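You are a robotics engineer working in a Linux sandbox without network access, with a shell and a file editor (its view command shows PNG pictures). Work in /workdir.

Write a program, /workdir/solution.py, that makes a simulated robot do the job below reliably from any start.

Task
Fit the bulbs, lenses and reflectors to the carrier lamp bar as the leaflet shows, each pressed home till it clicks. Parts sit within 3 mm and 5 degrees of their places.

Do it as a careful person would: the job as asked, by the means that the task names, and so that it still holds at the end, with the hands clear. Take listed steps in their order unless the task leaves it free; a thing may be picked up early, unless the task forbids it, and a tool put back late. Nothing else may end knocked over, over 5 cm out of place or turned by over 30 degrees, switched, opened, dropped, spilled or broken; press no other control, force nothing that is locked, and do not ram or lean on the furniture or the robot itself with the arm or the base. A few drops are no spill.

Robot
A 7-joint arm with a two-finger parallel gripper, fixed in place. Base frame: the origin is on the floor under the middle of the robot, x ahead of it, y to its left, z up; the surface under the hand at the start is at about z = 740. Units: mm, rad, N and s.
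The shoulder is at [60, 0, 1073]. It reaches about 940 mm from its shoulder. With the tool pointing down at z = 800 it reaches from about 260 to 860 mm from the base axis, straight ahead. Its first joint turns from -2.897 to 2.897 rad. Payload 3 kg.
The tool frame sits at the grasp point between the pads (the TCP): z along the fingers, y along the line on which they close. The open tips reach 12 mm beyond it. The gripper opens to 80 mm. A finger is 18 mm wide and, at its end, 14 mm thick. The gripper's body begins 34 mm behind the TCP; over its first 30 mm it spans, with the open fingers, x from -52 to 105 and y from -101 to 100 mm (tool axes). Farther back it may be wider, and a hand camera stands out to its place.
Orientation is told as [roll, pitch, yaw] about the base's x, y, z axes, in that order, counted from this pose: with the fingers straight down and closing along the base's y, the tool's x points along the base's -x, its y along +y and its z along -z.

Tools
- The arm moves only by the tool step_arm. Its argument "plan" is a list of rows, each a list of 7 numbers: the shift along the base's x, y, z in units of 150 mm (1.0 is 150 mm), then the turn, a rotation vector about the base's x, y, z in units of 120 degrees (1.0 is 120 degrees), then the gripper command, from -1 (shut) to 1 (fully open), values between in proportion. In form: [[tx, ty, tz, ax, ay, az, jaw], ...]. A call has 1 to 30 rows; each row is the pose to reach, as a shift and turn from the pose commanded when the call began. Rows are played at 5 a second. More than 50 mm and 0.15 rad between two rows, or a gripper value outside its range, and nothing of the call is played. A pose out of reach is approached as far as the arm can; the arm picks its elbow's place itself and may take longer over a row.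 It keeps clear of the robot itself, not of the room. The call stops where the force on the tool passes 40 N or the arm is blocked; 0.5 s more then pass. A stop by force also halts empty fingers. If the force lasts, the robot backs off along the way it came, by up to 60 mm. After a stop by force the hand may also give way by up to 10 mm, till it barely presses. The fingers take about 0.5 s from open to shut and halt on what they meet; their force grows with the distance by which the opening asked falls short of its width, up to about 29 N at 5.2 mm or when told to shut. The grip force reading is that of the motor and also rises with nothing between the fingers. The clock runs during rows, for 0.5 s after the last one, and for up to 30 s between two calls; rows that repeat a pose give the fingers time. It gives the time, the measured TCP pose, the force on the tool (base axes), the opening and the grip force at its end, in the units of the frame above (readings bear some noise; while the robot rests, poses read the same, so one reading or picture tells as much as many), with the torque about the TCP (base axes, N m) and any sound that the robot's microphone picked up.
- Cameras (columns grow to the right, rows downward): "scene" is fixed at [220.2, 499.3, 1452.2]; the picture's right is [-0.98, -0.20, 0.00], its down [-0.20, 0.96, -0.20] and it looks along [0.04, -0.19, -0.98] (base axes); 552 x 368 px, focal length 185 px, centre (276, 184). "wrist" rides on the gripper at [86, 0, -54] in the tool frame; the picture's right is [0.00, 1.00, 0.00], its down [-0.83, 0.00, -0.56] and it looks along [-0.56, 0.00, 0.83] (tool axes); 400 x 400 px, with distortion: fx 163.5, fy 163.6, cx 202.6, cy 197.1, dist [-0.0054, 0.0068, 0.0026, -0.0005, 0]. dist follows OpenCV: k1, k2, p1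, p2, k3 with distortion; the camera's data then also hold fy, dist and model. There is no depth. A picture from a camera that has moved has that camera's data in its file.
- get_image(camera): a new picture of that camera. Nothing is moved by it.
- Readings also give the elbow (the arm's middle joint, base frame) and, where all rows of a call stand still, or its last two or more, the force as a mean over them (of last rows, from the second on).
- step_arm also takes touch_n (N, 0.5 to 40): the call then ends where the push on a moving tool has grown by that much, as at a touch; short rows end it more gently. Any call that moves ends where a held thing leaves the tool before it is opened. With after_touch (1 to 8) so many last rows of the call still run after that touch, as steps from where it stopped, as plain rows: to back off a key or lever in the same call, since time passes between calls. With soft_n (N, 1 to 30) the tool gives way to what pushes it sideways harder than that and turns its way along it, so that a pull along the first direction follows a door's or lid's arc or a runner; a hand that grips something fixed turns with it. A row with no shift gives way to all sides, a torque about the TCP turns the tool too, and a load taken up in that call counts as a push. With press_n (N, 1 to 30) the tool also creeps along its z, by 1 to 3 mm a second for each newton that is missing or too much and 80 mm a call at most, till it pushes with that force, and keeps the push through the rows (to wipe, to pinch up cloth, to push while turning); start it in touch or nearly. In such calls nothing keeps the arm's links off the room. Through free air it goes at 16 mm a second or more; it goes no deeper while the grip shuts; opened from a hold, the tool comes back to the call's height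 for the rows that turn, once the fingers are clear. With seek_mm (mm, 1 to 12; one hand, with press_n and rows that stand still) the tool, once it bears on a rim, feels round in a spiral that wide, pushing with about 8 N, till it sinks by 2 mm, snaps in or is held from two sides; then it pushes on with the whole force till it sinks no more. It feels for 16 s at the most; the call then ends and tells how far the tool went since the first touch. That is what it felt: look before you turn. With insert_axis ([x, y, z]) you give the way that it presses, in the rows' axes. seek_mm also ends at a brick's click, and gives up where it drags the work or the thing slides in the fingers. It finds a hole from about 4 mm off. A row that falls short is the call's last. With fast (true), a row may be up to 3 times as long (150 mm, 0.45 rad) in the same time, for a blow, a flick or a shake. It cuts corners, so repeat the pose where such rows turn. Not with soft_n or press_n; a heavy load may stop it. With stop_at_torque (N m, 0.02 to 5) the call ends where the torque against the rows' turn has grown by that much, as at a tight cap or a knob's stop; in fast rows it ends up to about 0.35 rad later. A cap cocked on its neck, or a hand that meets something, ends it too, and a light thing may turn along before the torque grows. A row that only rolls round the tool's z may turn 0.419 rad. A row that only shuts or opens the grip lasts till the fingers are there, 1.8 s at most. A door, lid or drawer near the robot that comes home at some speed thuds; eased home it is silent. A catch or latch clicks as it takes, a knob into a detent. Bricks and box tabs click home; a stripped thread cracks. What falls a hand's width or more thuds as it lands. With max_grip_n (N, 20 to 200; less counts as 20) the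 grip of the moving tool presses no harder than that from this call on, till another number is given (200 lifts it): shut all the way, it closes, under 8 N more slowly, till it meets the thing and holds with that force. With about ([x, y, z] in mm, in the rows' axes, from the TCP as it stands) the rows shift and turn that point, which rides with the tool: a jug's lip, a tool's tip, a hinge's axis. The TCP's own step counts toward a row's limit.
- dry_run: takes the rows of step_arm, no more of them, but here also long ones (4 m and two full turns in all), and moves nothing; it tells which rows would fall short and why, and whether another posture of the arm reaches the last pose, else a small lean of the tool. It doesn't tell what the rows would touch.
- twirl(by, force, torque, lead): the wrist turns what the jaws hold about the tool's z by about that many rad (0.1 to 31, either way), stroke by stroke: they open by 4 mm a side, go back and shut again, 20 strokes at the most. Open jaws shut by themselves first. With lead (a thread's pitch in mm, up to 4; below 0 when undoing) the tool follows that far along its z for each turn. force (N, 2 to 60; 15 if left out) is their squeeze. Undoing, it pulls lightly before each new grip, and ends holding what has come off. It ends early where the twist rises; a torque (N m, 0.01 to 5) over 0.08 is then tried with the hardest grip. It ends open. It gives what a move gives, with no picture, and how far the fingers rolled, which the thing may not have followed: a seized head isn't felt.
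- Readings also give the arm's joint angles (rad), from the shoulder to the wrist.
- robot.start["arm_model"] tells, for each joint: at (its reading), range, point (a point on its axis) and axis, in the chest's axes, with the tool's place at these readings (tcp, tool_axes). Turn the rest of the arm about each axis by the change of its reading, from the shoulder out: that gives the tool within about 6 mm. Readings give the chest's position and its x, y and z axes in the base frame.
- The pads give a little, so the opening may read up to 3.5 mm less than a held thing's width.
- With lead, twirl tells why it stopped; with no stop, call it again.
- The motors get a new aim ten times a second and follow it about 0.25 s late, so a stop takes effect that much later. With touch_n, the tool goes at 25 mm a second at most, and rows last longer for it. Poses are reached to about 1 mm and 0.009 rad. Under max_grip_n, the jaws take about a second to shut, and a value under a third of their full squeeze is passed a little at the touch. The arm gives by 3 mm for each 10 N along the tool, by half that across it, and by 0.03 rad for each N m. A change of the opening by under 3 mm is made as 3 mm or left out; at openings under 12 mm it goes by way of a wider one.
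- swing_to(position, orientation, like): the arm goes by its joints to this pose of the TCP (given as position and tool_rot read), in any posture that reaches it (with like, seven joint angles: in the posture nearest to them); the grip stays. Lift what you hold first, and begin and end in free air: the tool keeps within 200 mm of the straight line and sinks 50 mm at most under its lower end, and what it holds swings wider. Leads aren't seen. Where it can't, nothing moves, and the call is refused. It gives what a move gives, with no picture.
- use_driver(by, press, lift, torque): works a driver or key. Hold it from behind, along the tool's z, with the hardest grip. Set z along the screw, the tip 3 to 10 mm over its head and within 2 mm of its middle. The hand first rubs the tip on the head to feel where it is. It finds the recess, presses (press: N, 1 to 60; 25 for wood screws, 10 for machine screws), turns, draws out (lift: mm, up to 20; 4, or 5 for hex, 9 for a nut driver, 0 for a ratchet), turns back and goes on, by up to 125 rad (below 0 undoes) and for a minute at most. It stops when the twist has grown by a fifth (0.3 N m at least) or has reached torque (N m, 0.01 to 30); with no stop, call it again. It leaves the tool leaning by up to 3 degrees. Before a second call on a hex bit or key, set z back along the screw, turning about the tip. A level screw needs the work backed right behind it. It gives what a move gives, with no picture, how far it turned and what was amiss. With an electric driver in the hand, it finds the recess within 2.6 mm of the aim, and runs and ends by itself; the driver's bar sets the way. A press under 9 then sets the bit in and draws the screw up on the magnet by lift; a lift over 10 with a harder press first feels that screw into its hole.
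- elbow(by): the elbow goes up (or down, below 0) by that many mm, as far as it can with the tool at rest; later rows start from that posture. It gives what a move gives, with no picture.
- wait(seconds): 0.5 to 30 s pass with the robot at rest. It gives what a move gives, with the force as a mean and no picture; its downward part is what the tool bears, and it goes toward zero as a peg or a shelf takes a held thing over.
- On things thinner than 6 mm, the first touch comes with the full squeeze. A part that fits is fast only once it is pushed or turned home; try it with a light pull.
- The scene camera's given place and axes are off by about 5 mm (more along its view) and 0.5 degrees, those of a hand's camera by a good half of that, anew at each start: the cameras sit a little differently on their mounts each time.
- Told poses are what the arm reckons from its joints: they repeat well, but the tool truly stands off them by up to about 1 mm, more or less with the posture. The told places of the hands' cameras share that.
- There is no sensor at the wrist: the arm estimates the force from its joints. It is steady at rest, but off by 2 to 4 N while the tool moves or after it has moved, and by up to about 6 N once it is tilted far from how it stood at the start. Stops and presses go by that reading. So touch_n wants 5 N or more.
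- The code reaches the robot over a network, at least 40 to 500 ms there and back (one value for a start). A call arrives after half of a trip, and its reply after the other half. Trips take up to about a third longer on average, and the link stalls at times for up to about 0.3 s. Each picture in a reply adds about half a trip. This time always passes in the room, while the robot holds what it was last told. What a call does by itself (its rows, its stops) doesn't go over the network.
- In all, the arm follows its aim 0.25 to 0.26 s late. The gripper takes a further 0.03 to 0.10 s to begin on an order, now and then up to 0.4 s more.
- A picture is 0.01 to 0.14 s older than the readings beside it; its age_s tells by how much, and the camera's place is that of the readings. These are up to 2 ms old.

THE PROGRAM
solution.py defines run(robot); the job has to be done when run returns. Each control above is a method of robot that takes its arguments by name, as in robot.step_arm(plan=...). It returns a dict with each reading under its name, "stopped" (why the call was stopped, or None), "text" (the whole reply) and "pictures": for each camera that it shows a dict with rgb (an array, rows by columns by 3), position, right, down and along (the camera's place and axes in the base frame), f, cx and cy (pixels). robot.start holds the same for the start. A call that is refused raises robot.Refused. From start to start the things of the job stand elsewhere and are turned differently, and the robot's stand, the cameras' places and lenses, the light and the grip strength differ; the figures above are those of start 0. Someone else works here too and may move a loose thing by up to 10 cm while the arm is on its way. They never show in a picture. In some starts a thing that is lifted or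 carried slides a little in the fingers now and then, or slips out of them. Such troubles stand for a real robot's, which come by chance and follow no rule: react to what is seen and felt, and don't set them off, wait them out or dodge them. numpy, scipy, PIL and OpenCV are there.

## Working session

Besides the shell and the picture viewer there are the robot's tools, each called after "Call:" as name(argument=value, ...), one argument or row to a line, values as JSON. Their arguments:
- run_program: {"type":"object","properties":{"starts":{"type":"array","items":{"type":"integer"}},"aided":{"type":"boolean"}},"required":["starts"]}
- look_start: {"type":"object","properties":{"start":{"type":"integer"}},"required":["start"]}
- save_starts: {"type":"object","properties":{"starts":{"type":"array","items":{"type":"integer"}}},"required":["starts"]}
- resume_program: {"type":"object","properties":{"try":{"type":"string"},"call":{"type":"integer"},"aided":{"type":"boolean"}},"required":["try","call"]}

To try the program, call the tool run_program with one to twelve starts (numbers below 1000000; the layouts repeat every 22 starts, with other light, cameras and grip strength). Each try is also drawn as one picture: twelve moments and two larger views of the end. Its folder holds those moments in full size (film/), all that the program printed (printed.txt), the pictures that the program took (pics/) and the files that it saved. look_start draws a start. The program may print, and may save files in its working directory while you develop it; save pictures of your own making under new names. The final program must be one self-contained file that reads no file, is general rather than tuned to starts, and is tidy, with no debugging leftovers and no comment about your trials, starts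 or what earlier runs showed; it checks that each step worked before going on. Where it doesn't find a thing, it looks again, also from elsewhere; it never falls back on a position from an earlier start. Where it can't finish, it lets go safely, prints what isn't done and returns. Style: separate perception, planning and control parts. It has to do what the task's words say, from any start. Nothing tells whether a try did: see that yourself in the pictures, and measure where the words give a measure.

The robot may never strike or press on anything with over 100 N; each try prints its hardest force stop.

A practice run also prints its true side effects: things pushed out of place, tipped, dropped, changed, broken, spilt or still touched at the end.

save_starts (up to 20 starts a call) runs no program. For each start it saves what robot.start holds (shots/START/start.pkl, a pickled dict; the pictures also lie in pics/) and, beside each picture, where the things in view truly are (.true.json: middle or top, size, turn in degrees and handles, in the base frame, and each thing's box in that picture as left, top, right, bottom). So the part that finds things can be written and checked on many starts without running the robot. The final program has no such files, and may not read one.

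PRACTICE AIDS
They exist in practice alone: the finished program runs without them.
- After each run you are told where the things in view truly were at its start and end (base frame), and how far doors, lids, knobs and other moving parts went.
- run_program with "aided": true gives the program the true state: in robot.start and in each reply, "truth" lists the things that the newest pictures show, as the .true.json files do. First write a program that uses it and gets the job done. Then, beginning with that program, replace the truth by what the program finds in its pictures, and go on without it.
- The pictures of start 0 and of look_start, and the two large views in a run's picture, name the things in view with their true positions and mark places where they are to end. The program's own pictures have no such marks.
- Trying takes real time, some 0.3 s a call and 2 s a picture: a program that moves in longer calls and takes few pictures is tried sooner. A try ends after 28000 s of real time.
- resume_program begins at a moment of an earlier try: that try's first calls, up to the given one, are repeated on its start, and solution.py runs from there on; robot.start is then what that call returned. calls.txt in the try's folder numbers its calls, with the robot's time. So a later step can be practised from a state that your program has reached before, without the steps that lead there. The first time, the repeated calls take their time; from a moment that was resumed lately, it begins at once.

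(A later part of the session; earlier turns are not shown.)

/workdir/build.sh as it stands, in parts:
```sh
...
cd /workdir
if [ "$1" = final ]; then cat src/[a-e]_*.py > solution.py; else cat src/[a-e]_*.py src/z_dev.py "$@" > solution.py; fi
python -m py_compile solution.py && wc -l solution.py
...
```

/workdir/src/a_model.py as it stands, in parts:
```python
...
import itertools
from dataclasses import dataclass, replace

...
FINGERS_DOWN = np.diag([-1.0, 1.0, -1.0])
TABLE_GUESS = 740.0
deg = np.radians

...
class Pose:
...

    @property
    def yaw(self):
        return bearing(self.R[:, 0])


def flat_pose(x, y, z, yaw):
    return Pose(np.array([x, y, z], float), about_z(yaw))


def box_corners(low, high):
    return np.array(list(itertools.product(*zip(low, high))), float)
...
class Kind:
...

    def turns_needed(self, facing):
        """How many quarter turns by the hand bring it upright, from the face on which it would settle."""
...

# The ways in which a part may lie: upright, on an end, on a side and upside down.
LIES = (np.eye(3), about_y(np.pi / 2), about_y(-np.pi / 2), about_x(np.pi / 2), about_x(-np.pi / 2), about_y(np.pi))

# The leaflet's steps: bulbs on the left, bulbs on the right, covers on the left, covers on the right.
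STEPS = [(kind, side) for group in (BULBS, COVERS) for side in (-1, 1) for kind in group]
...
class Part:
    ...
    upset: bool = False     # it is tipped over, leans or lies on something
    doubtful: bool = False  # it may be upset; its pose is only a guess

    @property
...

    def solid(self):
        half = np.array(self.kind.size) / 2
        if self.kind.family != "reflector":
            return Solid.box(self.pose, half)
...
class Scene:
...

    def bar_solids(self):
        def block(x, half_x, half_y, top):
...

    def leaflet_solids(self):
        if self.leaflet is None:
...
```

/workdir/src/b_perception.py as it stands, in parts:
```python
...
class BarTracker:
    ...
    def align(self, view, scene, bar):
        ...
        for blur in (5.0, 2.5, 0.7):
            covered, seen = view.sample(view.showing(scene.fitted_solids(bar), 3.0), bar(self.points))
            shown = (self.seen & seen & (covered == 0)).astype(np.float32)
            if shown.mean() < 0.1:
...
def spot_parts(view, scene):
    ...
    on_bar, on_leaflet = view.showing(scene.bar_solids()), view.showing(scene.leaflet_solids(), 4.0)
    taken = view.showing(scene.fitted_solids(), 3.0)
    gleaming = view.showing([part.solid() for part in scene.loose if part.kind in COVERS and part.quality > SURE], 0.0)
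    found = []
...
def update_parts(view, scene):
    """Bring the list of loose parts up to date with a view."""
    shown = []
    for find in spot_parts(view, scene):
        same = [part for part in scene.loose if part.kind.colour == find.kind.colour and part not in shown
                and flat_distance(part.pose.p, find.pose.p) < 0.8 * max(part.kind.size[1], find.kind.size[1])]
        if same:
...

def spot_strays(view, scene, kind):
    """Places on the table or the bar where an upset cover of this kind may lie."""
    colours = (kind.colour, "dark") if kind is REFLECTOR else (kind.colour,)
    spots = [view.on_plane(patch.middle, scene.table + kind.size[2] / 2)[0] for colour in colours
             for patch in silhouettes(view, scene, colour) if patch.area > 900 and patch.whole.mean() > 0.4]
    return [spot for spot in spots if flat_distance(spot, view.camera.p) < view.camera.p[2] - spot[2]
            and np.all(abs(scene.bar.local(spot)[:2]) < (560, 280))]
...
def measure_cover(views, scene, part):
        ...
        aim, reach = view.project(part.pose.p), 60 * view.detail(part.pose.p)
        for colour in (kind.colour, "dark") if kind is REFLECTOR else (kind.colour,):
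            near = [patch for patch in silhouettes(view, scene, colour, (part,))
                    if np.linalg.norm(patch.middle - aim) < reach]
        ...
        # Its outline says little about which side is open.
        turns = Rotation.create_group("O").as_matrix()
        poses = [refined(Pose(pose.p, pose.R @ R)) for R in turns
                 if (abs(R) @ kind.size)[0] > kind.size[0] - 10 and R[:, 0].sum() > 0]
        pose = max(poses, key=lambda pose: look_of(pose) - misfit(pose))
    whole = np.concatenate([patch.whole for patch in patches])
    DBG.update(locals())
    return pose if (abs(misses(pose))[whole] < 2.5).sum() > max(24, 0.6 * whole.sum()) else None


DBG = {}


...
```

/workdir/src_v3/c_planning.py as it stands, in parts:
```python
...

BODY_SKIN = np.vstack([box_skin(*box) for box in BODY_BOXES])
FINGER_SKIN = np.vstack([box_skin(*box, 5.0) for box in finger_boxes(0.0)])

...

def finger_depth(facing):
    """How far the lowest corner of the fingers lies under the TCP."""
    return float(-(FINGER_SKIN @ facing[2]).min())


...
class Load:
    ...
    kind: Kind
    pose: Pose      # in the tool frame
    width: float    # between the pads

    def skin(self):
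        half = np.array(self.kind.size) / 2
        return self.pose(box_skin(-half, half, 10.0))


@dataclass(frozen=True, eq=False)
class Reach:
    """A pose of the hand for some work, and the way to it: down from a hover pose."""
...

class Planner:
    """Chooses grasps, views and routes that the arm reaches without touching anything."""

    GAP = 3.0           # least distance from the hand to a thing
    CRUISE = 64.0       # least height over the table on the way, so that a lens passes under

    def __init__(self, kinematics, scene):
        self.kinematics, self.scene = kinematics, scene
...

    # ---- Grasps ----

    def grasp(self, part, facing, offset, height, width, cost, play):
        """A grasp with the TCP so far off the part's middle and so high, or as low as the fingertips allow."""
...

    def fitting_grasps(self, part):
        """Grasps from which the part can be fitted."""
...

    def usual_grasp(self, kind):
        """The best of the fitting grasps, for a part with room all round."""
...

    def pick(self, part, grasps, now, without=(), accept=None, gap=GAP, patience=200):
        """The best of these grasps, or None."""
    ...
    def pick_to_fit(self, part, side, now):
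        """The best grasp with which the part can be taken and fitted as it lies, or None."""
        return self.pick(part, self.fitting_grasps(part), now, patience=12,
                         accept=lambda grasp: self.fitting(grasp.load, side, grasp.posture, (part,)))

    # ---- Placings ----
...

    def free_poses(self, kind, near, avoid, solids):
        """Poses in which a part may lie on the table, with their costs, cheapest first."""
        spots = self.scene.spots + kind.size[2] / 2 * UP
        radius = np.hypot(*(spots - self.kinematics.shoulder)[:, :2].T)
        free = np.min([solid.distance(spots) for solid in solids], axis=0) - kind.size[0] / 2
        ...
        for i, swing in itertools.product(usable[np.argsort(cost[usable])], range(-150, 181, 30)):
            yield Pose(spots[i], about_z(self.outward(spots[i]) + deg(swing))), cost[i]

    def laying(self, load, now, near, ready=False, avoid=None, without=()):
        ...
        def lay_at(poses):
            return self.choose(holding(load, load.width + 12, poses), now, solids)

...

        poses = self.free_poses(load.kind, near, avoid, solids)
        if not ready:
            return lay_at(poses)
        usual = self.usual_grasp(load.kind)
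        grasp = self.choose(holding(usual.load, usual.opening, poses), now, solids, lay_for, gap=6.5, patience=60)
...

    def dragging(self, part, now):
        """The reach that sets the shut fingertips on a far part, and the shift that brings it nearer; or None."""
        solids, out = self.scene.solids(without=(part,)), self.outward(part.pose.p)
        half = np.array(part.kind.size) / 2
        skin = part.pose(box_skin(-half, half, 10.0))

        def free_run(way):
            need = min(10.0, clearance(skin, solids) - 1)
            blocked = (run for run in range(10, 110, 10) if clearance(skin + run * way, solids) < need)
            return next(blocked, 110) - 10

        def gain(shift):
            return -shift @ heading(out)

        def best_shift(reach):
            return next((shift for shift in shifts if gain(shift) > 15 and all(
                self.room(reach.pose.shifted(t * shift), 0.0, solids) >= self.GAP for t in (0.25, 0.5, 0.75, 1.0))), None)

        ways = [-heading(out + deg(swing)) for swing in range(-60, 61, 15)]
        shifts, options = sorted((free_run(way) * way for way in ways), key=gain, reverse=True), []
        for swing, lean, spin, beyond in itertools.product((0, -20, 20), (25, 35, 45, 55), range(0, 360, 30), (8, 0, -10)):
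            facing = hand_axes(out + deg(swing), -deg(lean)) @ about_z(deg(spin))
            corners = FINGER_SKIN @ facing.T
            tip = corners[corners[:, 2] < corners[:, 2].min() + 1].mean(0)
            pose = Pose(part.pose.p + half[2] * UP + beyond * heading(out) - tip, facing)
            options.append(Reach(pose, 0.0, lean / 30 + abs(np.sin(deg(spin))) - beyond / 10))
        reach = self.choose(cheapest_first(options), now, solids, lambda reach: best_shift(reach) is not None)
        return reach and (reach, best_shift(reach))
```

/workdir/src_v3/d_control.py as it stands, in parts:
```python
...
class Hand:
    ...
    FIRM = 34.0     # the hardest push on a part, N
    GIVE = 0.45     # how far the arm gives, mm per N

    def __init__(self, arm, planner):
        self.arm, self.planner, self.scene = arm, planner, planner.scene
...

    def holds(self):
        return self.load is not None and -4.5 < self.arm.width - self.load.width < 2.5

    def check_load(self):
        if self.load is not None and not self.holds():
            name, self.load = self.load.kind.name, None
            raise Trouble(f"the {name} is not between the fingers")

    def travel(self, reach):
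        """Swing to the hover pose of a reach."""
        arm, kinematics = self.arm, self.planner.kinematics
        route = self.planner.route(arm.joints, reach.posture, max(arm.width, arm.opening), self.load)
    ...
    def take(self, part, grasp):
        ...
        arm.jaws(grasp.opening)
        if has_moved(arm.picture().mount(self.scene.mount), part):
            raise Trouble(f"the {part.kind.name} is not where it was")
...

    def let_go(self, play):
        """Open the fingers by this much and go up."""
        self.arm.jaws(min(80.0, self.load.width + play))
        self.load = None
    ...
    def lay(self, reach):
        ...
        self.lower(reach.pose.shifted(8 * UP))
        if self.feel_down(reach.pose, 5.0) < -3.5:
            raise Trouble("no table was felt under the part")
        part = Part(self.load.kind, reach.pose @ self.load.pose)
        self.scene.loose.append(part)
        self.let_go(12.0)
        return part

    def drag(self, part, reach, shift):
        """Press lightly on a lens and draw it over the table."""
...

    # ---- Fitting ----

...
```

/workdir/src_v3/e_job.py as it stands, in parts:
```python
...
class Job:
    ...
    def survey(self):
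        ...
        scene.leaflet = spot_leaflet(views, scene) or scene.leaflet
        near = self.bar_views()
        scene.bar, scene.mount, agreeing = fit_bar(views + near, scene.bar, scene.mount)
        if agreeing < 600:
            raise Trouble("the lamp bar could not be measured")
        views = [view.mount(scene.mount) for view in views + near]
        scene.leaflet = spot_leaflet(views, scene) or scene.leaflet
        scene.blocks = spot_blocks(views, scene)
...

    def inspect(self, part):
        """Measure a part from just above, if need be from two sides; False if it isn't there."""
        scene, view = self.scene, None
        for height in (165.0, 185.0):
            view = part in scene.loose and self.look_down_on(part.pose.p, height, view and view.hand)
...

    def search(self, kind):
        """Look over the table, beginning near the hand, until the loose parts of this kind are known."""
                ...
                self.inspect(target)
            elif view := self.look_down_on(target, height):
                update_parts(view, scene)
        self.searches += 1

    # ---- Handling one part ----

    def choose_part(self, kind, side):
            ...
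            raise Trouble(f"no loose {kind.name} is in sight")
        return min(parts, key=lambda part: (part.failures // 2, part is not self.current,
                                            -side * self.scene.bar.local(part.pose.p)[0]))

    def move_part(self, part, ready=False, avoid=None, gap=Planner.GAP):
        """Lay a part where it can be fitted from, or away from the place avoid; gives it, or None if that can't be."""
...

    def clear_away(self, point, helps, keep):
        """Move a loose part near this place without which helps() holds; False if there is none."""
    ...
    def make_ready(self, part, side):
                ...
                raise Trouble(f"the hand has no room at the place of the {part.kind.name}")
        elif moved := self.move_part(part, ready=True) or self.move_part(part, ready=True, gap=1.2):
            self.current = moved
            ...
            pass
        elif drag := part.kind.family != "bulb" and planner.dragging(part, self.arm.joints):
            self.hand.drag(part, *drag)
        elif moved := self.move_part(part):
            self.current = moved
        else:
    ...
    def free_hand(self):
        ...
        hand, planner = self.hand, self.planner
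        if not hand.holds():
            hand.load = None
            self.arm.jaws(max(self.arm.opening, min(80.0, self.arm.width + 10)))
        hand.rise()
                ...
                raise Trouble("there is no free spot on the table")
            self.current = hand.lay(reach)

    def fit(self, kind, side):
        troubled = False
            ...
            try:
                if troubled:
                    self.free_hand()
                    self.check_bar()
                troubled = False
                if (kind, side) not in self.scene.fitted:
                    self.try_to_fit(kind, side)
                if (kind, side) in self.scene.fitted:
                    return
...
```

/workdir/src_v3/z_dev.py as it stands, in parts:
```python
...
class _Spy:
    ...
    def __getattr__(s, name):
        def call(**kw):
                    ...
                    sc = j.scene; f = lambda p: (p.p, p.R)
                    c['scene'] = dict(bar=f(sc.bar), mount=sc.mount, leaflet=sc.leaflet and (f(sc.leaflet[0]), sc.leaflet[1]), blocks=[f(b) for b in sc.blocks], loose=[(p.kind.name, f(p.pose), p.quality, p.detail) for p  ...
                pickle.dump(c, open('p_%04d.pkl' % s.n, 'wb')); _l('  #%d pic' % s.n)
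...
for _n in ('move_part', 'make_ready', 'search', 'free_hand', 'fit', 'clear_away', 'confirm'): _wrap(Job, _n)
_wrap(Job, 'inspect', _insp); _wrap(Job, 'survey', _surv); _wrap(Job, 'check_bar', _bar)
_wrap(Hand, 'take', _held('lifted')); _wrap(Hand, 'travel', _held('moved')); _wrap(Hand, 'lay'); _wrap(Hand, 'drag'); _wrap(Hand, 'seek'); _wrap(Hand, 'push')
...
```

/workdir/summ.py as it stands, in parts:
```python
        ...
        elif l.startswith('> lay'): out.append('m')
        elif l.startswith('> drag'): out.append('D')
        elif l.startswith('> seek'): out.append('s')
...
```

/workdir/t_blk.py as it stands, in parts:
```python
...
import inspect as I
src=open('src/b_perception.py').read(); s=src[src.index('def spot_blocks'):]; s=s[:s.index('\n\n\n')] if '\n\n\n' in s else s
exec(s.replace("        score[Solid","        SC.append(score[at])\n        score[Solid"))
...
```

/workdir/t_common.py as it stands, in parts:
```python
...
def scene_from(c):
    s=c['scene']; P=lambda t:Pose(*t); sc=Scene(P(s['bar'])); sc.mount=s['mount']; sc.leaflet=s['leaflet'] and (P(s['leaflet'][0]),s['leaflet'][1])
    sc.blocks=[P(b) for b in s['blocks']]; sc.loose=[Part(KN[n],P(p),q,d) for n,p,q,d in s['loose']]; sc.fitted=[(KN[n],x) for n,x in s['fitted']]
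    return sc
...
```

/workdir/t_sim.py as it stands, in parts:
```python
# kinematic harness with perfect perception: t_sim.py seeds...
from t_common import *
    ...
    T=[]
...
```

```bash
cd /workdir && cat > e1.py <<'E'
from ed import sub
sub('src/a_model.py', [
('''    def turns_needed(self, facing):''', '''    def lies(self):
        """The ways in which a cover may rest on the table, each turned so that the pads can close on it along y."""
        if self.family == "reflector":
            return [about_y(deg(tip)) @ about_z(deg(spin)) for tip in range(0, 360, 90) for spin in range(0, 360, 15)]
        return [R for R in CUBE_TURNS if abs(R[1]) @ self.size < 80]

    def turns_needed(self, facing):'''),
(('# The ways in which a part may lie: upright', '# The leaflet\'s steps'), ''),
('''TABLE_GUESS = 740.0
''', '''CUBE_TURNS = Rotation.create_group("O").as_matrix().round()
TABLE_GUESS = 740.0
'''),
('''    doubtful: bool = False  # it may be upset; its pose is only a guess
''', '''    doubtful: bool = False  # it fell or was pushed, so its pose is only a guess
'''),
('''    def solid(self):
        half = np.array(self.kind.size) / 2
''', '''    @property
    def floor(self):
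        """The height of what it lies on."""
        return float(self.pose.p[2] - self.kind.depth(self.pose.R))

    def solid(self):
        half = np.array(self.kind.size) / 2
        if self.doubtful:
            return Solid.box(Pose(self.pose.p, np.eye(3)), half.max() + np.array([8, 8, 30]))
'''),
])
sub('src/b_perception.py', [
('''            covered, seen = view.sample(view.showing(scene.fitted_solids(bar), 3.0), bar(self.points))
''', '''            covered, seen = view.sample(view.showing(scene.fitted_solids(bar) + scene.upset_solids(), 3.0),
                                        bar(self.points))
'''),
('''    taken = view.showing(scene.fitted_solids(), 3.0)
''', '''    taken = view.showing(scene.fitted_solids() + scene.upset_solids(), 3.0)
'''),
('''        same = [part for part in scene.loose if part.kind.colour == find.kind.colour and part not in shown
''', '''        same = [part for part in scene.loose if part.kind.colour == find.kind.colour and part not in shown
'''),
('''    shown = []
    for find in spot_parts(view, scene):''', '''    shown = [part for part in scene.loose if part.upset]
    for find in spot_parts(view, scene):'''),
('''def spot_strays(view, scene, kind):
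    """Places on the table or the bar where an upset cover of this kind may lie."""
    colours = (kind.colour, "dark") if kind is REFLECTOR else (kind.colour,)
    spots = [view.on_plane(patch.middle, scene.table + kind.size[2] / 2)[0] for colour in colours
             for patch in silhouettes(view, scene, colour) if patch.area > 900 and patch.whole.mean() > 0.4]
''', '''def colours_of(kind):
    return (kind.colour, "dark") if kind is REFLECTOR else (kind.colour,)


def spot_strays(view, scene, kind):
    """Places on the table or the bar where an upset cover of this kind may lie."""
    spots = [view.on_plane(patch.middle, scene.table + kind.size[2] / 2)[0] for colour in colours_of(kind)
             for patch in silhouettes(view, scene, colour) if patch.area > 600 and patch.whole.mean() > 0.3]
'''),
('''        for colour in (kind.colour, "dark") if kind is REFLECTOR else (kind.colour,):
''', '''        for colour in colours_of(kind):
'''),
('''        turns = Rotation.create_group("O").as_matrix()
        poses = [refined(Pose(pose.p, pose.R @ R)) for R in turns
''', '''        poses = [refined(Pose(pose.p, pose.R @ R)) for R in CUBE_TURNS
'''),
('''    DBG.update(locals())
    return pose if (abs(misses(pose))[whole] < 2.5).sum() > max(24, 0.6 * whole.sum()) else None


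DBG = {}
''', '''    return pose if (abs(misses(pose))[whole] < 2.5).sum() > max(24, 0.5 * whole.sum()) else None


def is_upset(kind, pose, table):
    """Whether a measured cover does anything but stand upright on the table."""
    return pose.R[2, 2] < np.cos(deg(15)) or pose.p[2] > table + kind.size[2] / 2 + 8
'''),
])
sub('src/a_model.py', [
('''    def leaflet_solids(self):''', '''    def upset_solids(self):
        return [part.solid() for part in self.loose if part.upset]

    def leaflet_solids(self):'''),
])

sub('src/c_planning.py', [
('''BODY_SKIN = np.vstack([box_skin(*box) for box in BODY_BOXES])
''', '''BODY_CORNERS = np.vstack([box_corners(*box) for box in BODY_BOXES])
BODY_SKIN = np.vstack([box_skin(*box) for box in BODY_BOXES])
'''),
('''def finger_depth(facing):
    """How far the lowest corner of the fingers lies under the TCP."""
    return float(-(FINGER_SKIN @ facing[2]).min())
''', '''def finger_depth(facing, opening):
    """How far the lowest corner of the fingers lies under the TCP."""
    return float(-(finger_skin(opening) @ facing[2]).min())


def clears_table(facing, height, opening):
    """Whether the hand is clear of the table with the TCP at this height over it."""
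    return height + (BODY_CORNERS @ facing[2]).min() > 4.5 and height > finger_depth(facing, opening) + 1
'''),
('''    pose: Pose      # in the tool frame
    width: float    # between the pads

''', '''    pose: Pose              # in the tool frame
    width: float            # between the pads
    rough: bool = False     # the pads may also hold it askew, at another width
    lie: np.ndarray = field(default_factory=lambda: np.eye(3))  # how it is turned when it is laid down

    def fills(self, gap):
        """Whether it is what holds the pads this far apart."""
        return gap > 5 if self.rough else -4.5 < gap - self.width < 2.5

'''),
(('''    def grasp(self, part, facing, offset''', '''    def fitting_grasps'''), '''    def grasp(self, part, facing, offset, height, width, cost, play, rough=False):
        """A grasp with the TCP so far off the part's middle and so high, or as low as the fingertips allow."""
        spot, opening = part.pose([*offset, 0]), min(80.0, width + play)
        height = max(height, finger_depth(facing, max(opening, width + self.RELEASE)) + 1.5)
        pose = Pose(np.array([*spot[:2], part.floor + height]), facing)
        # The closing pads turn the part square to them.
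        squared = about_z(wrap(bearing(facing[:, 1]) - part.pose.yaw, np.pi / 2)) @ part.pose.R
        held = Pose(spot - squared @ [*offset, 0], squared)
        return Reach(pose, opening, cost, Load(part.kind, pose.inverse() @ held, width, rough))

'''),
('''    CRUISE = 64.0       # least height over the table on the way, so that a lens passes under
''', '''    CRUISE = 64.0       # least height over the table on the way, so that a lens passes under
    RELEASE = 12.0      # how far the fingers open to leave a part on the table
'''),
(('''    def usual_grasp(self, kind):''', '''    def pick(self, part, grasps'''), '''    def usual_grasp(self, kind, lie=np.eye(3)):
        """The best grasp for what comes next, for a part that lies like this with room all round."""
        part = Part(kind, Pose(self.scene.bar.p + kind.depth(lie) * UP, lie))
        return cheapest_first(self.righting_grasps(part) if kind.turns_needed(lie) else self.fitting_grasps(part))[0]

    def moving_grasps(self, part, cramped=False):
        """Grasps that serve to lay the part elsewhere; with cramped, also those that hold it less surely."""
        kind, yaw = part.kind, part.pose.yaw
        length, width, height = kind.size
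        if part.upset:
            return self.righting_grasps(part)
        if kind.family == "reflector":
            ways, heights = [(swing, (0, 0), width, 0.0, 14) for swing in range(0, 360, 15)], (0,)
        elif kind.family == "bulb":
            # Pads that close askew turn the bulb as they meet it.
            ways = [(swing + askew, (along, 0), width, abs(askew) / 8 + (6 - along) / 6, play + abs(askew) * 0.35)
                    for swing in (0, 180) for askew in (0, -20, 20, -40, 40) for along in (6, 0) for play in (14, 8)]
            ways += [(swing + askew, (0, aside), length, 4 + abs(aside) / 4 + abs(askew) / 12, play)
                     for swing in (90, 270) for askew in (0, -25, 25) for aside in (0, -5, 5) for play in (12, 7)]
            heights = (0, height / 2 + 8)
        else:
            inset = length / 2 - 18
            ways = [(swing + askew, (along, 0), width, abs(askew) / 8 + abs(along) / 30, 26 if askew else 18)
                    for swing in ((0, 90, 180, 270) if length == width else (0, 180))
                    for askew in (0, -20, 20) for along in ((0,) if length == width else (0, -inset, inset))]
            heights = (36, 44)
        grasps = [self.grasp(part, hand_axes(yaw + deg(swing), deg(pitch)), offset, z, span,
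                             cost + abs(pitch) / 20 + z / 40 - play / 30, play, rough=True)
                  for (swing, offset, span, cost, play), pitch, z in itertools.product(ways, PITCHES, heights)]
        return grasps + self.slanting_grasps(part) if cramped and kind.family == "bulb" else grasps

    def slanting_grasps(self, part):
        """Grasps of a bulb from any side, also with the hand leaning sideways."""
        corners, grasps = np.vstack([part.kind.shell, *part.kind.cap]), []
        for swing, pitch, roll, aside in itertools.product(range(0, 360, 10), PITCHES, (0, -11, 11), (0, -4, 4)):
            facing = hand_axes(part.pose.yaw + deg(swing), deg(pitch), deg(roll))
            ahead, across = heading(deg(swing)), heading(deg(swing + 90))
            extent = corners @ across
            offset = (3 * ahead[0] + aside) * ahead + (extent.min() + extent.max()) / 2 * across
            cost = 6 + 3 * abs(np.sin(deg(2 * swing))) + abs(pitch) / 20 + abs(roll) / 8 + abs(aside) / 3
            width = part.kind.size[0 if abs(across[0]) > 0.71 else 1]
            grasps.append(self.grasp(part, facing, offset[:2], 0, width, cost, np.ptp(extent) + 6 - width, rough=True))
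        return grasps

    def righting_grasps(self, part):
        """Grasps with which an upset cover can be laid upright, or else nearer to that."""
        kind, grasps = part.kind, []
        for lie, pitch in itertools.product(kind.lies(), range(-39, 61, 3)):
            hold = self.hold_on(kind, lie.T @ hand_axes(0.0, deg(pitch)))
            turns, width = kind.turns_needed(lie), float(abs(lie[1]) @ kind.size)
            if hold is None or turns > kind.turns_needed(part.pose.R):
                continue
            if kind.family == "reflector":
                width = kind.size[1]
            pose = part.pose @ hold
            lean, roll = np.arccos(-pose.R[2, 2]), abs(np.arcsin(pose.R[2, 1]))
            if (lean < deg(62) and roll < deg(45) and clears_table(pose.R, pose.p[2] - self.scene.table, width)
                    and clears_table(lie @ hold.R, kind.depth(lie) + lie[2] @ hold.p, width)):
                cost = 10 * turns + 4 * roll + 2 * lean ** 2 + 2 * deg(pitch) ** 2
                grasps += [Reach(pose, min(80.0, width + play), cost - play / 10, Load(kind, hold.inverse(), width, True, lie))
                           for play in (24, 13)]
        return grasps

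    @staticmethod
    def hold_on(kind, facing):
        """The hand's pose in a cover's frame, on the side that it comes from; None if the pads would find no hold."""
        back = -facing[:, 2]
        side = np.sign(back) * (abs(back) > 0.25)
        if kind.family == "reflector":
            return Pose(np.array([2.5 * back[0], 2.5 * back[1], 10 * side[2]]), facing)
        if abs(facing[2, 1]) < 0.5:
            return Pose(side * (np.array(kind.size) / 2 - 14), facing)
        # One pad lies across the open side, where only a corner of the rim bears it.
        return Pose(side * (np.array(kind.size) / 2 - 3.5), facing) if abs(back[:2]).min() > 0.5 else None

'''),
('''        """The best grasp with which the part can be taken and fitted as it lies, or None."""
''', '''        """The best grasp with which the part can be taken and fitted as it lies, or None."""
        if part.upset:
            return None
'''),
(('''    def free_poses(self''', '''        radius = np.hypot(*(spots'''), '''    def free_poses(self, load, near, avoid, solids):
        """Poses in which a held part may be laid on the table, with their costs, cheapest first."""
        kind = load.kind
        spots = self.scene.spots + kind.depth(load.lie) * UP
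'''),
('''            yield Pose(spots[i], about_z(self.outward(spots[i]) + deg(swing))), cost[i]
''', '''            yield Pose(spots[i], about_z(self.outward(spots[i]) + deg(swing)) @ load.lie), cost[i]
'''),
('load.width + 12, poses', 'load.width + self.RELEASE, poses'),
('self.free_poses(load.kind, near', 'self.free_poses(load, near'),
('usual = self.usual_grasp(load.kind)', 'usual = self.usual_grasp(load.kind, load.lie)'),
(('''    def dragging(self''', None), '''    def dragging(self, part, now):
        """The reach that sets the shut fingertips on a far cover, and the shift that brings it nearer; or None."""
        solids, out = self.scene.solids(without=(part,)), self.outward(part.pose.p)
        half = np.array(part.kind.size) / 2
        skin = part.pose(box_skin(-half, half, 10.0))
        need = min(10.0, clearance(skin, solids) - 1)

        def free_shift(way):
            blocked = (run for run in range(10, 80, 10) if clearance(skin + run * way, solids) < need)
            return (next(blocked, 80) - 10) * way

        def gain(shift):
            return -shift @ heading(out)

        def pressing(shift):
            """Reaches that press so far back on the top that it slides rather than tips over its leading edge."""
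            way = shift / np.linalg.norm(shift)
            ahead = (half[:2] / (abs(way @ part.pose.R)[:2] + 1e-9)).min()
            spot = part.pose.p + half[2] * UP - max(0.0, 0.94 * part.kind.size[2] - ahead) * way
            for swing, lean, spin in itertools.product((0, -20, 20), (25, 35, 45, 55), range(0, 360, 30)):
                facing = hand_axes(out + deg(swing), -deg(lean)) @ about_z(deg(spin))
                corners = FINGER_SKIN @ facing.T
                tip = corners[corners[:, 2] < corners[:, 2].min() + 1].mean(0)
                yield Reach(Pose(spot - tip, facing), 0.0, lean / 30 + abs(np.sin(deg(spin))))

        shifts = [free_shift(-heading(out + deg(swing))) for swing in range(-60, 61, 15)]
        for shift in sorted((shift for shift in shifts if gain(shift) > 15), key=gain, reverse=True):
            reach = self.choose(cheapest_first(pressing(shift)), now, solids, lambda reach: all(
                self.room(reach.pose.shifted(t * shift), 0.0, solids) >= self.GAP for t in (0.25, 0.5, 0.75, 1.0)))
            if reach is not None:
                return reach, shift
        return None

    def touching(self, point, now):
        """The reach that sets the shut fingertips upright on this place of the bar, or None."""
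        options = [Reach(Pose(point + FINGER_TIP * UP, hand_axes(self.outward(point) + deg(swing))), 0.0, abs(swing) / 90)
                   for swing in range(-90, 91, 30)]
        return self.choose(cheapest_first(options), now, self.scene.leaflet_solids())
'''),
('''class Planner:
''', '''PITCHES = (0, -10, 10, -20, 20, -30, 30, 40, 48)    # of the hand near the table, in degrees


class Planner:
'''),
('''    # ---- Grasps ----
''', '''    def views_round(self, point, distance, now):
        """Slanting views of this place from as many sides as the arm reaches."""
        out = self.outward(point)
        return filter(None, (self.view_at(point, out + deg(swing), deg(-6), distance, now) for swing in (-90, 0, 90, 180)))

    # ---- Grasps ----
'''),
])
sub('src/a_model.py', [('import dataclass, replace', 'import dataclass, field, replace')])

sub('src/d_control.py', [
(('''    def holds(self):''', '''    def travel(self'''), '''    def check_load(self):
        """Make sure that the part is still held; else it is taken to lie somewhere under the hand."""
        if self.load is not None and not self.load.fills(self.arm.width):
            kind, spot, self.load = self.load.kind, self.arm.pose(self.load.pose.p), None
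            self.scene.loose.append(Part(kind, flat_pose(*spot[:2], self.scene.table + kind.size[2] / 2, 0), doubtful=True))
            raise Trouble(f"the {kind.name} has slipped out of the fingers")

'''),
(('''        if has_moved(arm.picture()''', '''    def let_go(self'''), '''        if not part.upset and has_moved(arm.picture().mount(self.scene.mount), part):
            raise Trouble(f"the {part.kind.name} is not where it was")
        floor, part.doubtful = part.floor, True
        way_up = UP - goal.R[2, 1] * goal.R[:, 1]   # between the pads
        if abs(goal.R[2, 1]) > 0.05:
            self.lower_freely(goal.shifted((5 + 0.7 * part.kind.size[1]) * way_up))
        self.lower_freely(goal.shifted(4 * way_up))
        gap = goal.p[2] - finger_depth(goal.R, grasp.opening) - floor
        if gap < 3.5:
            # The fingertips come close to the surface, so they feel for its true height first.
            goal = goal.shifted(np.clip(self.feel_down(goal.shifted(-gap * UP), 4.0), -3, 3) * UP)
        self.settle(goal)
        arm.jaws(0.0)
        if not grasp.load.fills(arm.width):
            raise Trouble(f"the {part.kind.name} is not between the fingers")
        self.load = replace(grasp.load, pose=grasp.load.pose.shifted((goal.p - arm.pose.p) @ arm.pose.R * [1, 0, 1]))
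        self.scene.loose.remove(part)
        self.rise()

'''),
('min(80.0, self.load.width + play)', 'min(80.0, max(self.load.width, self.arm.width) + play)'),
('''        if self.feel_down(reach.pose, 5.0) < -3.5:
''', '''        if self.feel_down(reach.pose, 10.0) < -8.5:
'''),
('self.let_go(12.0)', 'self.let_go(Planner.RELEASE)'),
(('''    def drag(self''', '''    # ---- Fitting'''), '''    def touch(self, reach):
        """Set the shut fingertips on a surface; gives how much higher than expected it is."""
        self.travel(reach)
        self.arm.jaws(0.0)
        self.lower(reach.pose.shifted(10 * UP))
        height = self.feel_down(reach.pose, 8.0)
        if abs(height) > 6.5:
            raise Trouble("the fingertips did not find the surface where it was seen")
        return height

    def drag(self, part, reach, shift):
        """Press lightly on a cover and draw it over the table."""
        self.touch(reach)
        self.arm.shift(-7.0 * self.GIVE * UP)
        self.arm.shift(shift, step=5.0, touch_n=20.0)
        part.pose, part.doubtful = part.pose.shifted(shift), True
        self.rise()

'''),
])

sub('src/e_job.py', [
('''        near = self.bar_views()
        scene.bar, scene.mount, agreeing = fit_bar(views + near, scene.bar, scene.mount)
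        if agreeing < 600:
            raise Trouble("the lamp bar could not be measured")
        views = [view.mount(scene.mount) for view in views + near]
''', '''        views += self.bar_views()
        scene.bar, scene.mount, agreeing = fit_bar(views, scene.bar, scene.mount)
        if agreeing < 600:
            raise Trouble("the lamp bar could not be measured")
        if touch := self.planner.touching(scene.bar([0, 0, BAR_TOP]), self.arm.joints):
            felt = scene.bar.shifted((self.hand.touch(touch) - Hand.EARLY) * UP)
            self.hand.rise()
            scene.bar, scene.mount, _ = fit_bar(views, felt, scene.mount, height_slack=0.02)
        views = [view.mount(scene.mount) for view in views]
'''),
(('''    def inspect(self, part):''', '''        for height in (165.0, 185.0):'''), '''    def examine(self, part):
        """Look from all round at a cover that may lie in any way, and note whether it is upset."""
        scene, kind = self.scene, part.kind
        view = self.look_down_on(part.pose.p, 260.0)
        spot = min(spot_strays(view, scene, kind) if view else [], default=part.pose.p,
                   key=lambda spot: flat_distance(spot, part.pose.p))
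        part.pose, part.upset = Pose(spot, np.eye(3)), False
        views = [self.look_down_on(spot, 150.0 + kind.size[0])]
        views += map(self.hand.look, self.planner.views_round(spot, 130.0 + kind.size[0], self.arm.joints))
        pose = measure_cover([view for view in views if view], scene, part)
        if pose is not None:
            part.upset = is_upset(kind, pose, scene.table)
            part.pose = pose if part.upset else flat_pose(*pose.p[:2], scene.table + kind.size[2] / 2, pose.yaw)
        if not part.upset:
            part.pose = part.pose.shifted((scene.table - part.floor) * UP)

    def inspect(self, part):
        """Measure a part from just above, if need be from two sides; False if it isn't there."""
        scene, view = self.scene, None
        if part.doubtful and part.kind in COVERS:
            self.examine(part)
        part.doubtful = False
        if part.upset:
            return True
'''),
('''            elif view := self.look_down_on(target, height):
                update_parts(view, scene)
''', '''            elif view := self.look_down_on(target, height):
                update_parts(view, scene)
                for spot in spot_strays(view, scene, kind)[:2] if self.searches and kind in COVERS else []:
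                    scene.loose.append(Part(kind, Pose(spot, np.eye(3)), doubtful=True))
                    self.inspect(scene.loose[-1])
'''),
('''(part.failures // 2, part is not self.current,
''', '''(part.failures // 2, not part.upset, part is not self.current,
'''),
(('''    def move_part(self''', '''    def clear_away'''), '''    def move_part(self, part, ready=False, avoid=None, cramped=False):
        """Lay a part where it can be fitted from, or away from the place avoid; gives it, or None if that can't be."""
        planner, layings = self.planner, []

        def can_lay(grasp):
            layings.append(planner.laying(grasp.load, grasp.posture, part.pose.p, ready, avoid, (part,)))
            return layings[-1]

        grasp = planner.pick(part, planner.moving_grasps(part, cramped), self.arm.joints, accept=can_lay,
                             gap=1.2 if cramped else Planner.GAP, patience=6)
        if grasp is None:
            return None
        self.hand.take(part, grasp)
        moved = self.hand.lay(layings[-1])
        moved.doubtful = part.upset
        return moved

'''),
('self.move_part(part, ready=True, gap=1.2)', 'self.move_part(part, ready=True, cramped=True)'),
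('''part.kind.family != "bulb" and planner.dragging''', '''part.kind in COVERS and not part.upset and planner.dragging'''),
('''        elif moved := self.move_part(part):
''', '''        elif moved := self.move_part(part, cramped=True):
'''),
('''        if not hand.holds():
            hand.load = None
''', '''        if hand.load is None:
'''),
('''            self.current = hand.lay(reach)
''', '''            self.current = hand.lay(reach)
            self.current.doubtful = True
'''),
('''                if troubled:
                    self.free_hand()
                    self.check_bar()
''', '''                if troubled:
                    self.free_hand()
                for part in [part for part in self.scene.loose if part.doubtful]:
                    self.inspect(part)
                if troubled:
                    self.check_bar()
'''),
])
sub('src/d_control.py', [('''    GIVE = 0.45     # how far the arm gives, mm per N
''', '''    GIVE = 0.45     # how far the arm gives, mm per N
    EARLY = 1.2     # how far over a surface a light touch of the upright fingertips ends
''')])
E
python e1.py && ./build.sh
```

```text
2140 solution.py
smoke ok: swing_to
```

```bash
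cd /workdir && export OMP_NUM_THREADS=1 OPENBLAS_NUM_THREADS=1 && cat > e2.py <<'E'
from ed import sub
sub('src/c_planning.py', [
('''            turns, width = kind.turns_needed(lie), float(abs(lie[1]) @ kind.size)
''','''            turns, width = kind.turns_needed(lie), kind.size[2 if abs(lie[1, 2]) > 0.5 else 1]
'''),
('''            if kind.family == "reflector":
                width = kind.size[1]
''',''),
])
sub('src/e_job.py', [
(('''    def examine(self, part):''', '''    def search(self'''), '''    def examine(self, part):
        """The pose of a cover that may lie in any way, from a look all round; None if it isn't found."""
        scene, kind = self.scene, part.kind
        view = self.look_down_on(part.pose.p, 260.0)
        spot = min(spot_strays(view, scene, kind) if view else [], default=part.pose.p,
                   key=lambda spot: flat_distance(spot, part.pose.p))
        part.pose, part.upset = scene.upright(kind, spot), False
        views = [self.look_down_on(spot, 150.0 + kind.size[0])]
        views += map(self.hand.look, self.planner.views_round(spot, 130.0 + kind.size[0], self.arm.joints))
        return measure_cover([view for view in views if view], scene, part)

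    def measure_upright(self, part):
        """Measure a part that stands on the table from just above, if need be from two sides; False if it doesn't."""
        view = None
        for height in (165.0, 185.0):
            view = part in self.scene.loose and self.look_down_on(part.pose.p, height, view and view.hand)
            if not view:
                break
            aimed_at, part.quality, part.detail = part.pose.p, 0.0, 0.0
            update_parts(view, self.scene)
            if part.quality > SURE and (flat_distance(part.pose.p, aimed_at) < 15 or height > 165):
                break
        if part.quality > SURE and part.kind is AMBER_LENS and view:
            part.pose = ribs_across(view, part)
        return part.quality > SURE

    def inspect(self, part):
        """Bring what is known of a part up to date; False if it isn't there."""
        scene, pose = self.scene, None
        if part.doubtful and part.kind in COVERS:
            pose = self.examine(part)
        part.doubtful = False
        if pose is not None:
            part.pose = scene.upright(part.kind, pose.p)
            if is_upset(part.kind, pose, scene.table) or not self.measure_upright(part):
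                part.pose, part.upset = pose, True
        elif not part.upset and not self.measure_upright(part):
            scene.loose = [other for other in scene.loose if other is not part]
        return part in scene.loose

'''),
('Part(kind, Pose(spot, np.eye(3)), doubtful=True)','Part(kind, scene.upright(kind, spot), doubtful=True)'),
])
sub('src/a_model.py', [('''    def bar_solids(self):''','''    def upright(self, kind, spot):
        """A pose in which a part stands on the table at this spot."""
        return flat_pose(*spot[:2], self.table + kind.size[2] / 2, 0.0)

    def bar_solids(self):''')])
sub('src/d_control.py', [('Part(kind, flat_pose(*spot[:2], self.scene.table + kind.size[2] / 2, 0), doubtful=True)','Part(kind, self.scene.upright(kind, spot), doubtful=True)')])
E
python e2.py; cat > t_right.py <<'E'
from t_common import *
run,line='020_start100',466
f=pic_before(run,line); v,sc=vs(f); c=load(f); now=np.array(c['joints'])
st=load('shots/12/start.pkl'); kin=Kinematics(st); pl=Planner(kin,sc); sc.spots=table_spots(sc)
part=max([p for p in sc.loose if p.kind is LARGE_BULB],key=lambda p:np.linalg.norm(p.pose.p[:2]))
t=time.time(); G=pl.moving_grasps(part,True); print(len(G),time.time()-t)
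lay=[]
g=pl.pick(part,G,now,gap=1.2,patience=6,accept=lambda g:lay.append(pl.laying(g.load,g.posture,part.pose.p,True,None,(part,))) or lay[-1])
print(g and (g.cost,g.opening,g.pose.R.round(2),g.pose.p-part.pose.p,pl.room(g.pose,g.opening,sc.solids((part,)))),len(lay),time.time()-t)
for k in COVERS:
    for name,lie in (('end',about_y(np.pi/2)),('side',about_x(np.pi/2)),('flip',about_y(np.pi)),('up',np.eye(3))):
        p=Part(k,Pose(sc.spots[len(sc.spots)//3]+k.depth(lie)*UP,lie),upset=True); t=time.time(); G=cheapest_first(pl.righting_grasps(p))
        g=G[0]; print(k.name,name,k.turns_needed(lie),len(G),'->',k.turns_needed(g.load.lie),'cost %.1f'%g.cost,'pick z',g.pose.R[:,2].round(2),'h %.0f'%(g.pose.p[2]-sc.table),'lay z',(g.load.lie@g.load.pose.R.T)[:,2].round(2),g.load.width,'%.1fs'%(time.time()-t))
E
python t_right.py
```

```text
4284 0.3694634437561035
(np.float64(12.93771598238112), np.float64(44.44721886269879), array([[ 0.03, -0.98,  0.2 ],
       [-0.87,  0.08,  0.49],
       [-0.49, -0.19, -0.85]]), array([-0.08606128, -3.48276684, 13.73058954]), 2.6445185395281214) 1 4.41023588180542
amber lens end 1 252 -> 0 cost 0.1 pick z [-0.71  0.   -0.71] h 40 lay z [-0.71  0.   -0.71] 54 0.1s
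amber lens side 1 252 -> 0 cost 0.1 pick z [ 0.    0.71 -0.71] h 40 lay z [-0.71  0.   -0.71] 54 0.0s
amber lens flip 2 344 -> 1 cost 10.1 pick z [ 0.   -0.67 -0.74] h 36 lay z [-0.74  0.   -0.67] 54 0.0s
amber lens up 0 272 -> 0 cost -2.4 pick z [ 0.  0. -1.] h 36 lay z [ 0.  0. -1.] 54 0.0s
red lens end 1 218 -> 0 cost 0.1 pick z [-0.71  0.   -0.71] h 78 lay z [-0.71  0.   -0.71] 54 0.0s
red lens side 2 96 -> 1 cost 10.1 pick z [ 0.71 -0.   -0.71] h 50 lay z [-0.71  0.   -0.71] 50 0.0s
red lens flip 2 172 -> 1 cost 10.1 pick z [-0.67  0.   -0.74] h 36 lay z [-0.74  0.   -0.67] 54 0.0s
red lens up 0 136 -> 0 cost -2.4 pick z [ 0.  0. -1.] h 36 lay z [ 0.  0. -1.] 54 0.0s
reflector end 1 366 -> 0 cost 0.2 pick z [-0.84  0.   -0.54] h 27 lay z [ 0.54  0.   -0.84] 52 0.1s
reflector side 1 366 -> 0 cost 0.2 pick z [ 0.    0.84 -0.54] h 27 lay z [ 0.54  0.   -0.84] 52 0.1s
reflector flip 2 1388 -> 1 cost 10.2 pick z [-0.47  0.27 -0.84] h 16 lay z [-0.84 -0.   -0.54] 52 0.2s
reflector up 0 1340 -> 0 cost -2.4 pick z [ 0.  0. -1.] h 16 lay z [ 0.  0. -1.] 52 0.1s/workdir/src/c_planning.py:374: RuntimeWarning: invalid value encountered in arcsin
  lean, roll = np.arccos(-pose.R[2, 2]), abs(np.arcsin(pose.R[2, 1]))
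/workdir/src/c_planning.py:374: RuntimeWarning: invalid value encountered in arccos
  lean, roll = np.arccos(-pose.R[2, 2]), abs(np.arcsin(pose.R[2, 1]))
```

```bash
cd /workdir && export OMP_NUM_THREADS=1 OPENBLAS_NUM_THREADS=1 && cat > e3.py <<'E'
from ed import sub
sub('src/c_planning.py', [
('''            lean, roll = np.arccos(-pose.R[2, 2]), abs(np.arcsin(pose.R[2, 1]))
            if (lean < deg(62) and roll < deg(45) and clears''','''            down, roll = -pose.R[2, 2], abs(pose.R[2, 1])
            if (down > 0.47 and roll < 0.7 and clears'''),
('4 * roll + 2 * lean ** 2 + 2 * deg(pitch) ** 2','4 * roll + 4 * (2 - down - np.cos(deg(pitch)))'),
])
sub('t_sim.py', [
('''        hand.load=g.load; sc.loose.remove(p)''','''        if SLIP and p.kind in COVERS and not p.upset and not getattr(job,'slips',0)>1 and rng.random()<SLIP:
            old=p.pose; p.r0=flat_distance(old.p,[0,0]); job.slips=getattr(job,'slips',0)+1
            for _ in range(100):
                lie=about_z(rng.uniform(0,7))@CUBE_TURNS[rng.integers(24)]
                if p.kind is REFLECTOR and abs(lie[2,2])<.5: continue
                xy=old.p+rng.uniform(0,100)*heading(rng.uniform(0,7))
                p.pose=Pose(np.array([*xy[:2],740+p.kind.depth(lie)]),lie)
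                if fits(sc,fr,p,2): p.upset=p.kind.turns_needed(lie)>0; p.doubtful=True; out.append('S%d'%p.kind.turns_needed(lie)); raise Trouble('moved')
            p.pose=old
        hand.load=g.load; sc.loose.remove(p)'''),
("sc.loose.append(p); hand.load=None;","p.upset=p.kind.family!='bulb' and p.kind.turns_needed(P.R)>0; sc.loose.append(p); hand.load=None;"),
('''    def inspect(p):
''','''    def inspect(p):
        if p.doubtful:
            V=list(pl.views_round(p.pose.p,130+p.kind.size[0],arm.joints)); out.append('v%d'%len(V))
            for r in V: look(r)
            if not job.look_down_on(p.pose.p,150+p.kind.size[0]): out.append('NOTOP')
            p.doubtful=False
        if p.upset: return True
'''),
("p.pose=p.pose.shifted(s); out","p.pose=p.pose.shifted(s); p.doubtful=True; out"),
("def layout(i,rng):","SLIP=float(sys.argv[2]) if len(sys.argv)>2 else 0\ndef layout(i,rng):"),
])
E
python e3.py; timeout 570 python t_sim.py 'range(22)' 0.3
```

```text
0 v-202 st0.0  mab|| msb| mab| mlb| msb| mal|||| S1 v4 mrl v4||  23s
1 v-266 st0.0 | mlb| msb| mab|| msb| S2 v4 mal v4 mal v4 S1 v4 mal v4||||| mrr|  18s
2 v-292 st0.0  mab| mlb| msb| mab|| msb|||||||  12s
3 v-184 st2.0  mab| mlb| msb|| mlb| msb||| mrr| S1 v4 mal v4 S2 v4 mal v4 mal v4| drag v3||  29s
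4 v-202 st0.0  mab| mlb|| mab|| msb|||| S0 v4| S1 v4 mrl v4||  19s
5 v-184 st0.0  mab| mlb|| mab| mlb| msb||| S2 v4 mrr v4 mrr v4| S1 v4 mal v4 mal v4|| mrr|  24s
6 v-184 st0.0  mab| mlb| msb|| mlb|| S0 v4|| mrr||| S0 v4|  13s
7 v-184 st0.0  mab| mlb| msb| mab| mlb| msb||||| S2 v4 mrl v4 mrl v4| S0 v4|  22s
8 v-184 st0.0  mab| mlb| msb| mab| mlb|| S1 v4 mal v4|| S0 v4||||  20s
9 v-184 st0.0  mab| mlb| msb| mab| mlb| msb||| S0 v4 S2 v4||| mrr v4 mrr v4|  21s
10 v-202 st0.0  mab| mlb| msb| mab| mlb| msb|||| drag v2 S1 v3 mal v4 mal v4|||  30s
11 v-184 st0.0  mab| mlb| msb| mab|| msb| S1 v4 mal v4 S1 v4 mal v4 mal v4||||| mrr|  24s
12 v-202 st0.0  mab| mlb| msb| mab| mlb|| S1 v4 mal v4 mal v4| S0 v4||| mrl||  23s
13 v-202 st0.0  mab| mlb| msb| mab| mlb|| S2 v4 mal v4 mal v4 mal v4 S1 v4 mal v4|||| drag v3 mrl| mrr|  35s
14 v-202 st0.0 | mlb| msb|| mlb||| S1 v4 mrl v4| mrr| mal S1 v4 mal v4|||  20s
15 v-202 st0.0  mab|| msb| mab|||||||||  13s
16 v-202 st0.0  mab| mlb| msb| mab| mlb|| S1 v4 mal v4|| S0 v4||||  18s
17 v-194 st0.0  mab| mlb|| mab| mlb| msb|||||| mrr|  17s
18 v-212 st0.0 | mlb| msb|| mlb| msb| S1 v4 mal v4| mrl| S0 v4||||  17s
19 v-184 st0.0  mab| mlb| msb|| mlb|| S1 v4 mal v4|| S0 v3 mrr||| mrr|  19s
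20 v-202 st0.0  mab| mlb| msb| mab| mlb| msb| S1 v4 mal v4||| S1 v4 mal v4|||  20s
21 v-202 st0.0  mab| mlb| msb| mab| mlb| msb||| S0 v4|| S2 v4 mrl v4 mrl v4||  22s
```

```bash
cd /workdir && cat > exp_slip.py <<'E'


def experiment(robot):
    """covers only; each is let fall once near the bar's edge, to practise the recovery"""
    job = Job(robot); job.survey(); sc, pl, hand, arm = job.scene, job.planner, job.hand, job.arm
    rng = np.random.default_rng(int(robot.start['pictures']['wrist']['rgb'].sum()) % 100000)
    take, todo = hand.take, []
    def dropping(part, grasp):
        take(part, grasp)
        if not todo or part.kind is not todo[0]: return
        todo.pop(); kind = part.kind; fr = job.facing_frame()
        for _ in range(30):
            x, y = rng.uniform(-270, 270), -rng.uniform(15, 62)
            spot = sc.bar([x, 0, 0]) + fr.R[:, 1] * y
            if any(flat_distance(spot, sc.place(k, s).p) < 90 for k, s in sc.fitted if k.family == 'lens'): continue
            opts = [Reach(Pose(spot + (kind.size[2] / 2 + 40) * UP, about_z(rng.uniform(0, 6.3))) @ hand.load.pose.inverse(), 80.0, 0.0, hand.load) for _ in range(12)]
            reach = pl.choose(opts, arm.joints, [])
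            if reach: break
        hand.travel(reach); arm.shift(rng.uniform(0, 20) * UP); arm.jaws(80.0); arm.jaws(0.0)
        _l('* DROP', kind.name, round(x), round(y)); hand.check_load()
    hand.take = dropping
    steps = STEPS[6:]; steps = [steps[i] for i in rng.permutation(6)[:4]]
    for kind, side in steps:
        todo[:] = [kind]
        try: job.fit(kind, side)
        except Trouble as e: print('GAVE UP', e); job.give_up()
E
python - <<'E'
from ed import sub
sub('src/z_dev.py',[("_wrap(Job, 'inspect', _insp);","""def _exam(job, pose, part):
    t = _true(part.kind, (pose or part.pose).p)
    _l('= examine', part.kind.name, pose and (_r(job.scene.bar.local(pose.p), 0), 'tilt', round(np.degrees(np.arccos(np.clip(pose.R[2, 2], -1, 1))))), t and ('true', t['tilt'], _r((pose or part.pose).p - t['centre'], 0)))
_wrap(Job, 'examine', _exam); _wrap(Hand, 'touch', lambda h, r, *a: _l('= touch %.1f' % r, 'tip %.1f' % (h.arm.pose.p[2] - FINGER_TIP - BAR_TOP - 740)))
_wrap(Job, 'inspect', _insp);"""),
("(p.kind.name, f(p.pose), p.quality, p.detail)","(p.kind.name, f(p.pose), p.quality, p.detail, 0, p.upset, p.doubtful)")])
sub('t_common.py',[("Part(KN[n],P(p),q,d) for n,p,q,d in","Part(KN[n],P(p),*r) for n,p,*r in")])
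sub('summ.py',[("        elif l.startswith('> drag')","        elif l.startswith('= examine'): out.append('\\n    %d:%s '%(i,re.sub(r\"[(),']|\\.0\",'',l[10:])))\n        elif l.startswith('= touch'): out.append('(%s)'%l[2:])\n        elif l.startswith('> drag')")])
E
./build.sh exp_slip.py
```

```text
2174 solution.py
smoke ok: swing_to
```

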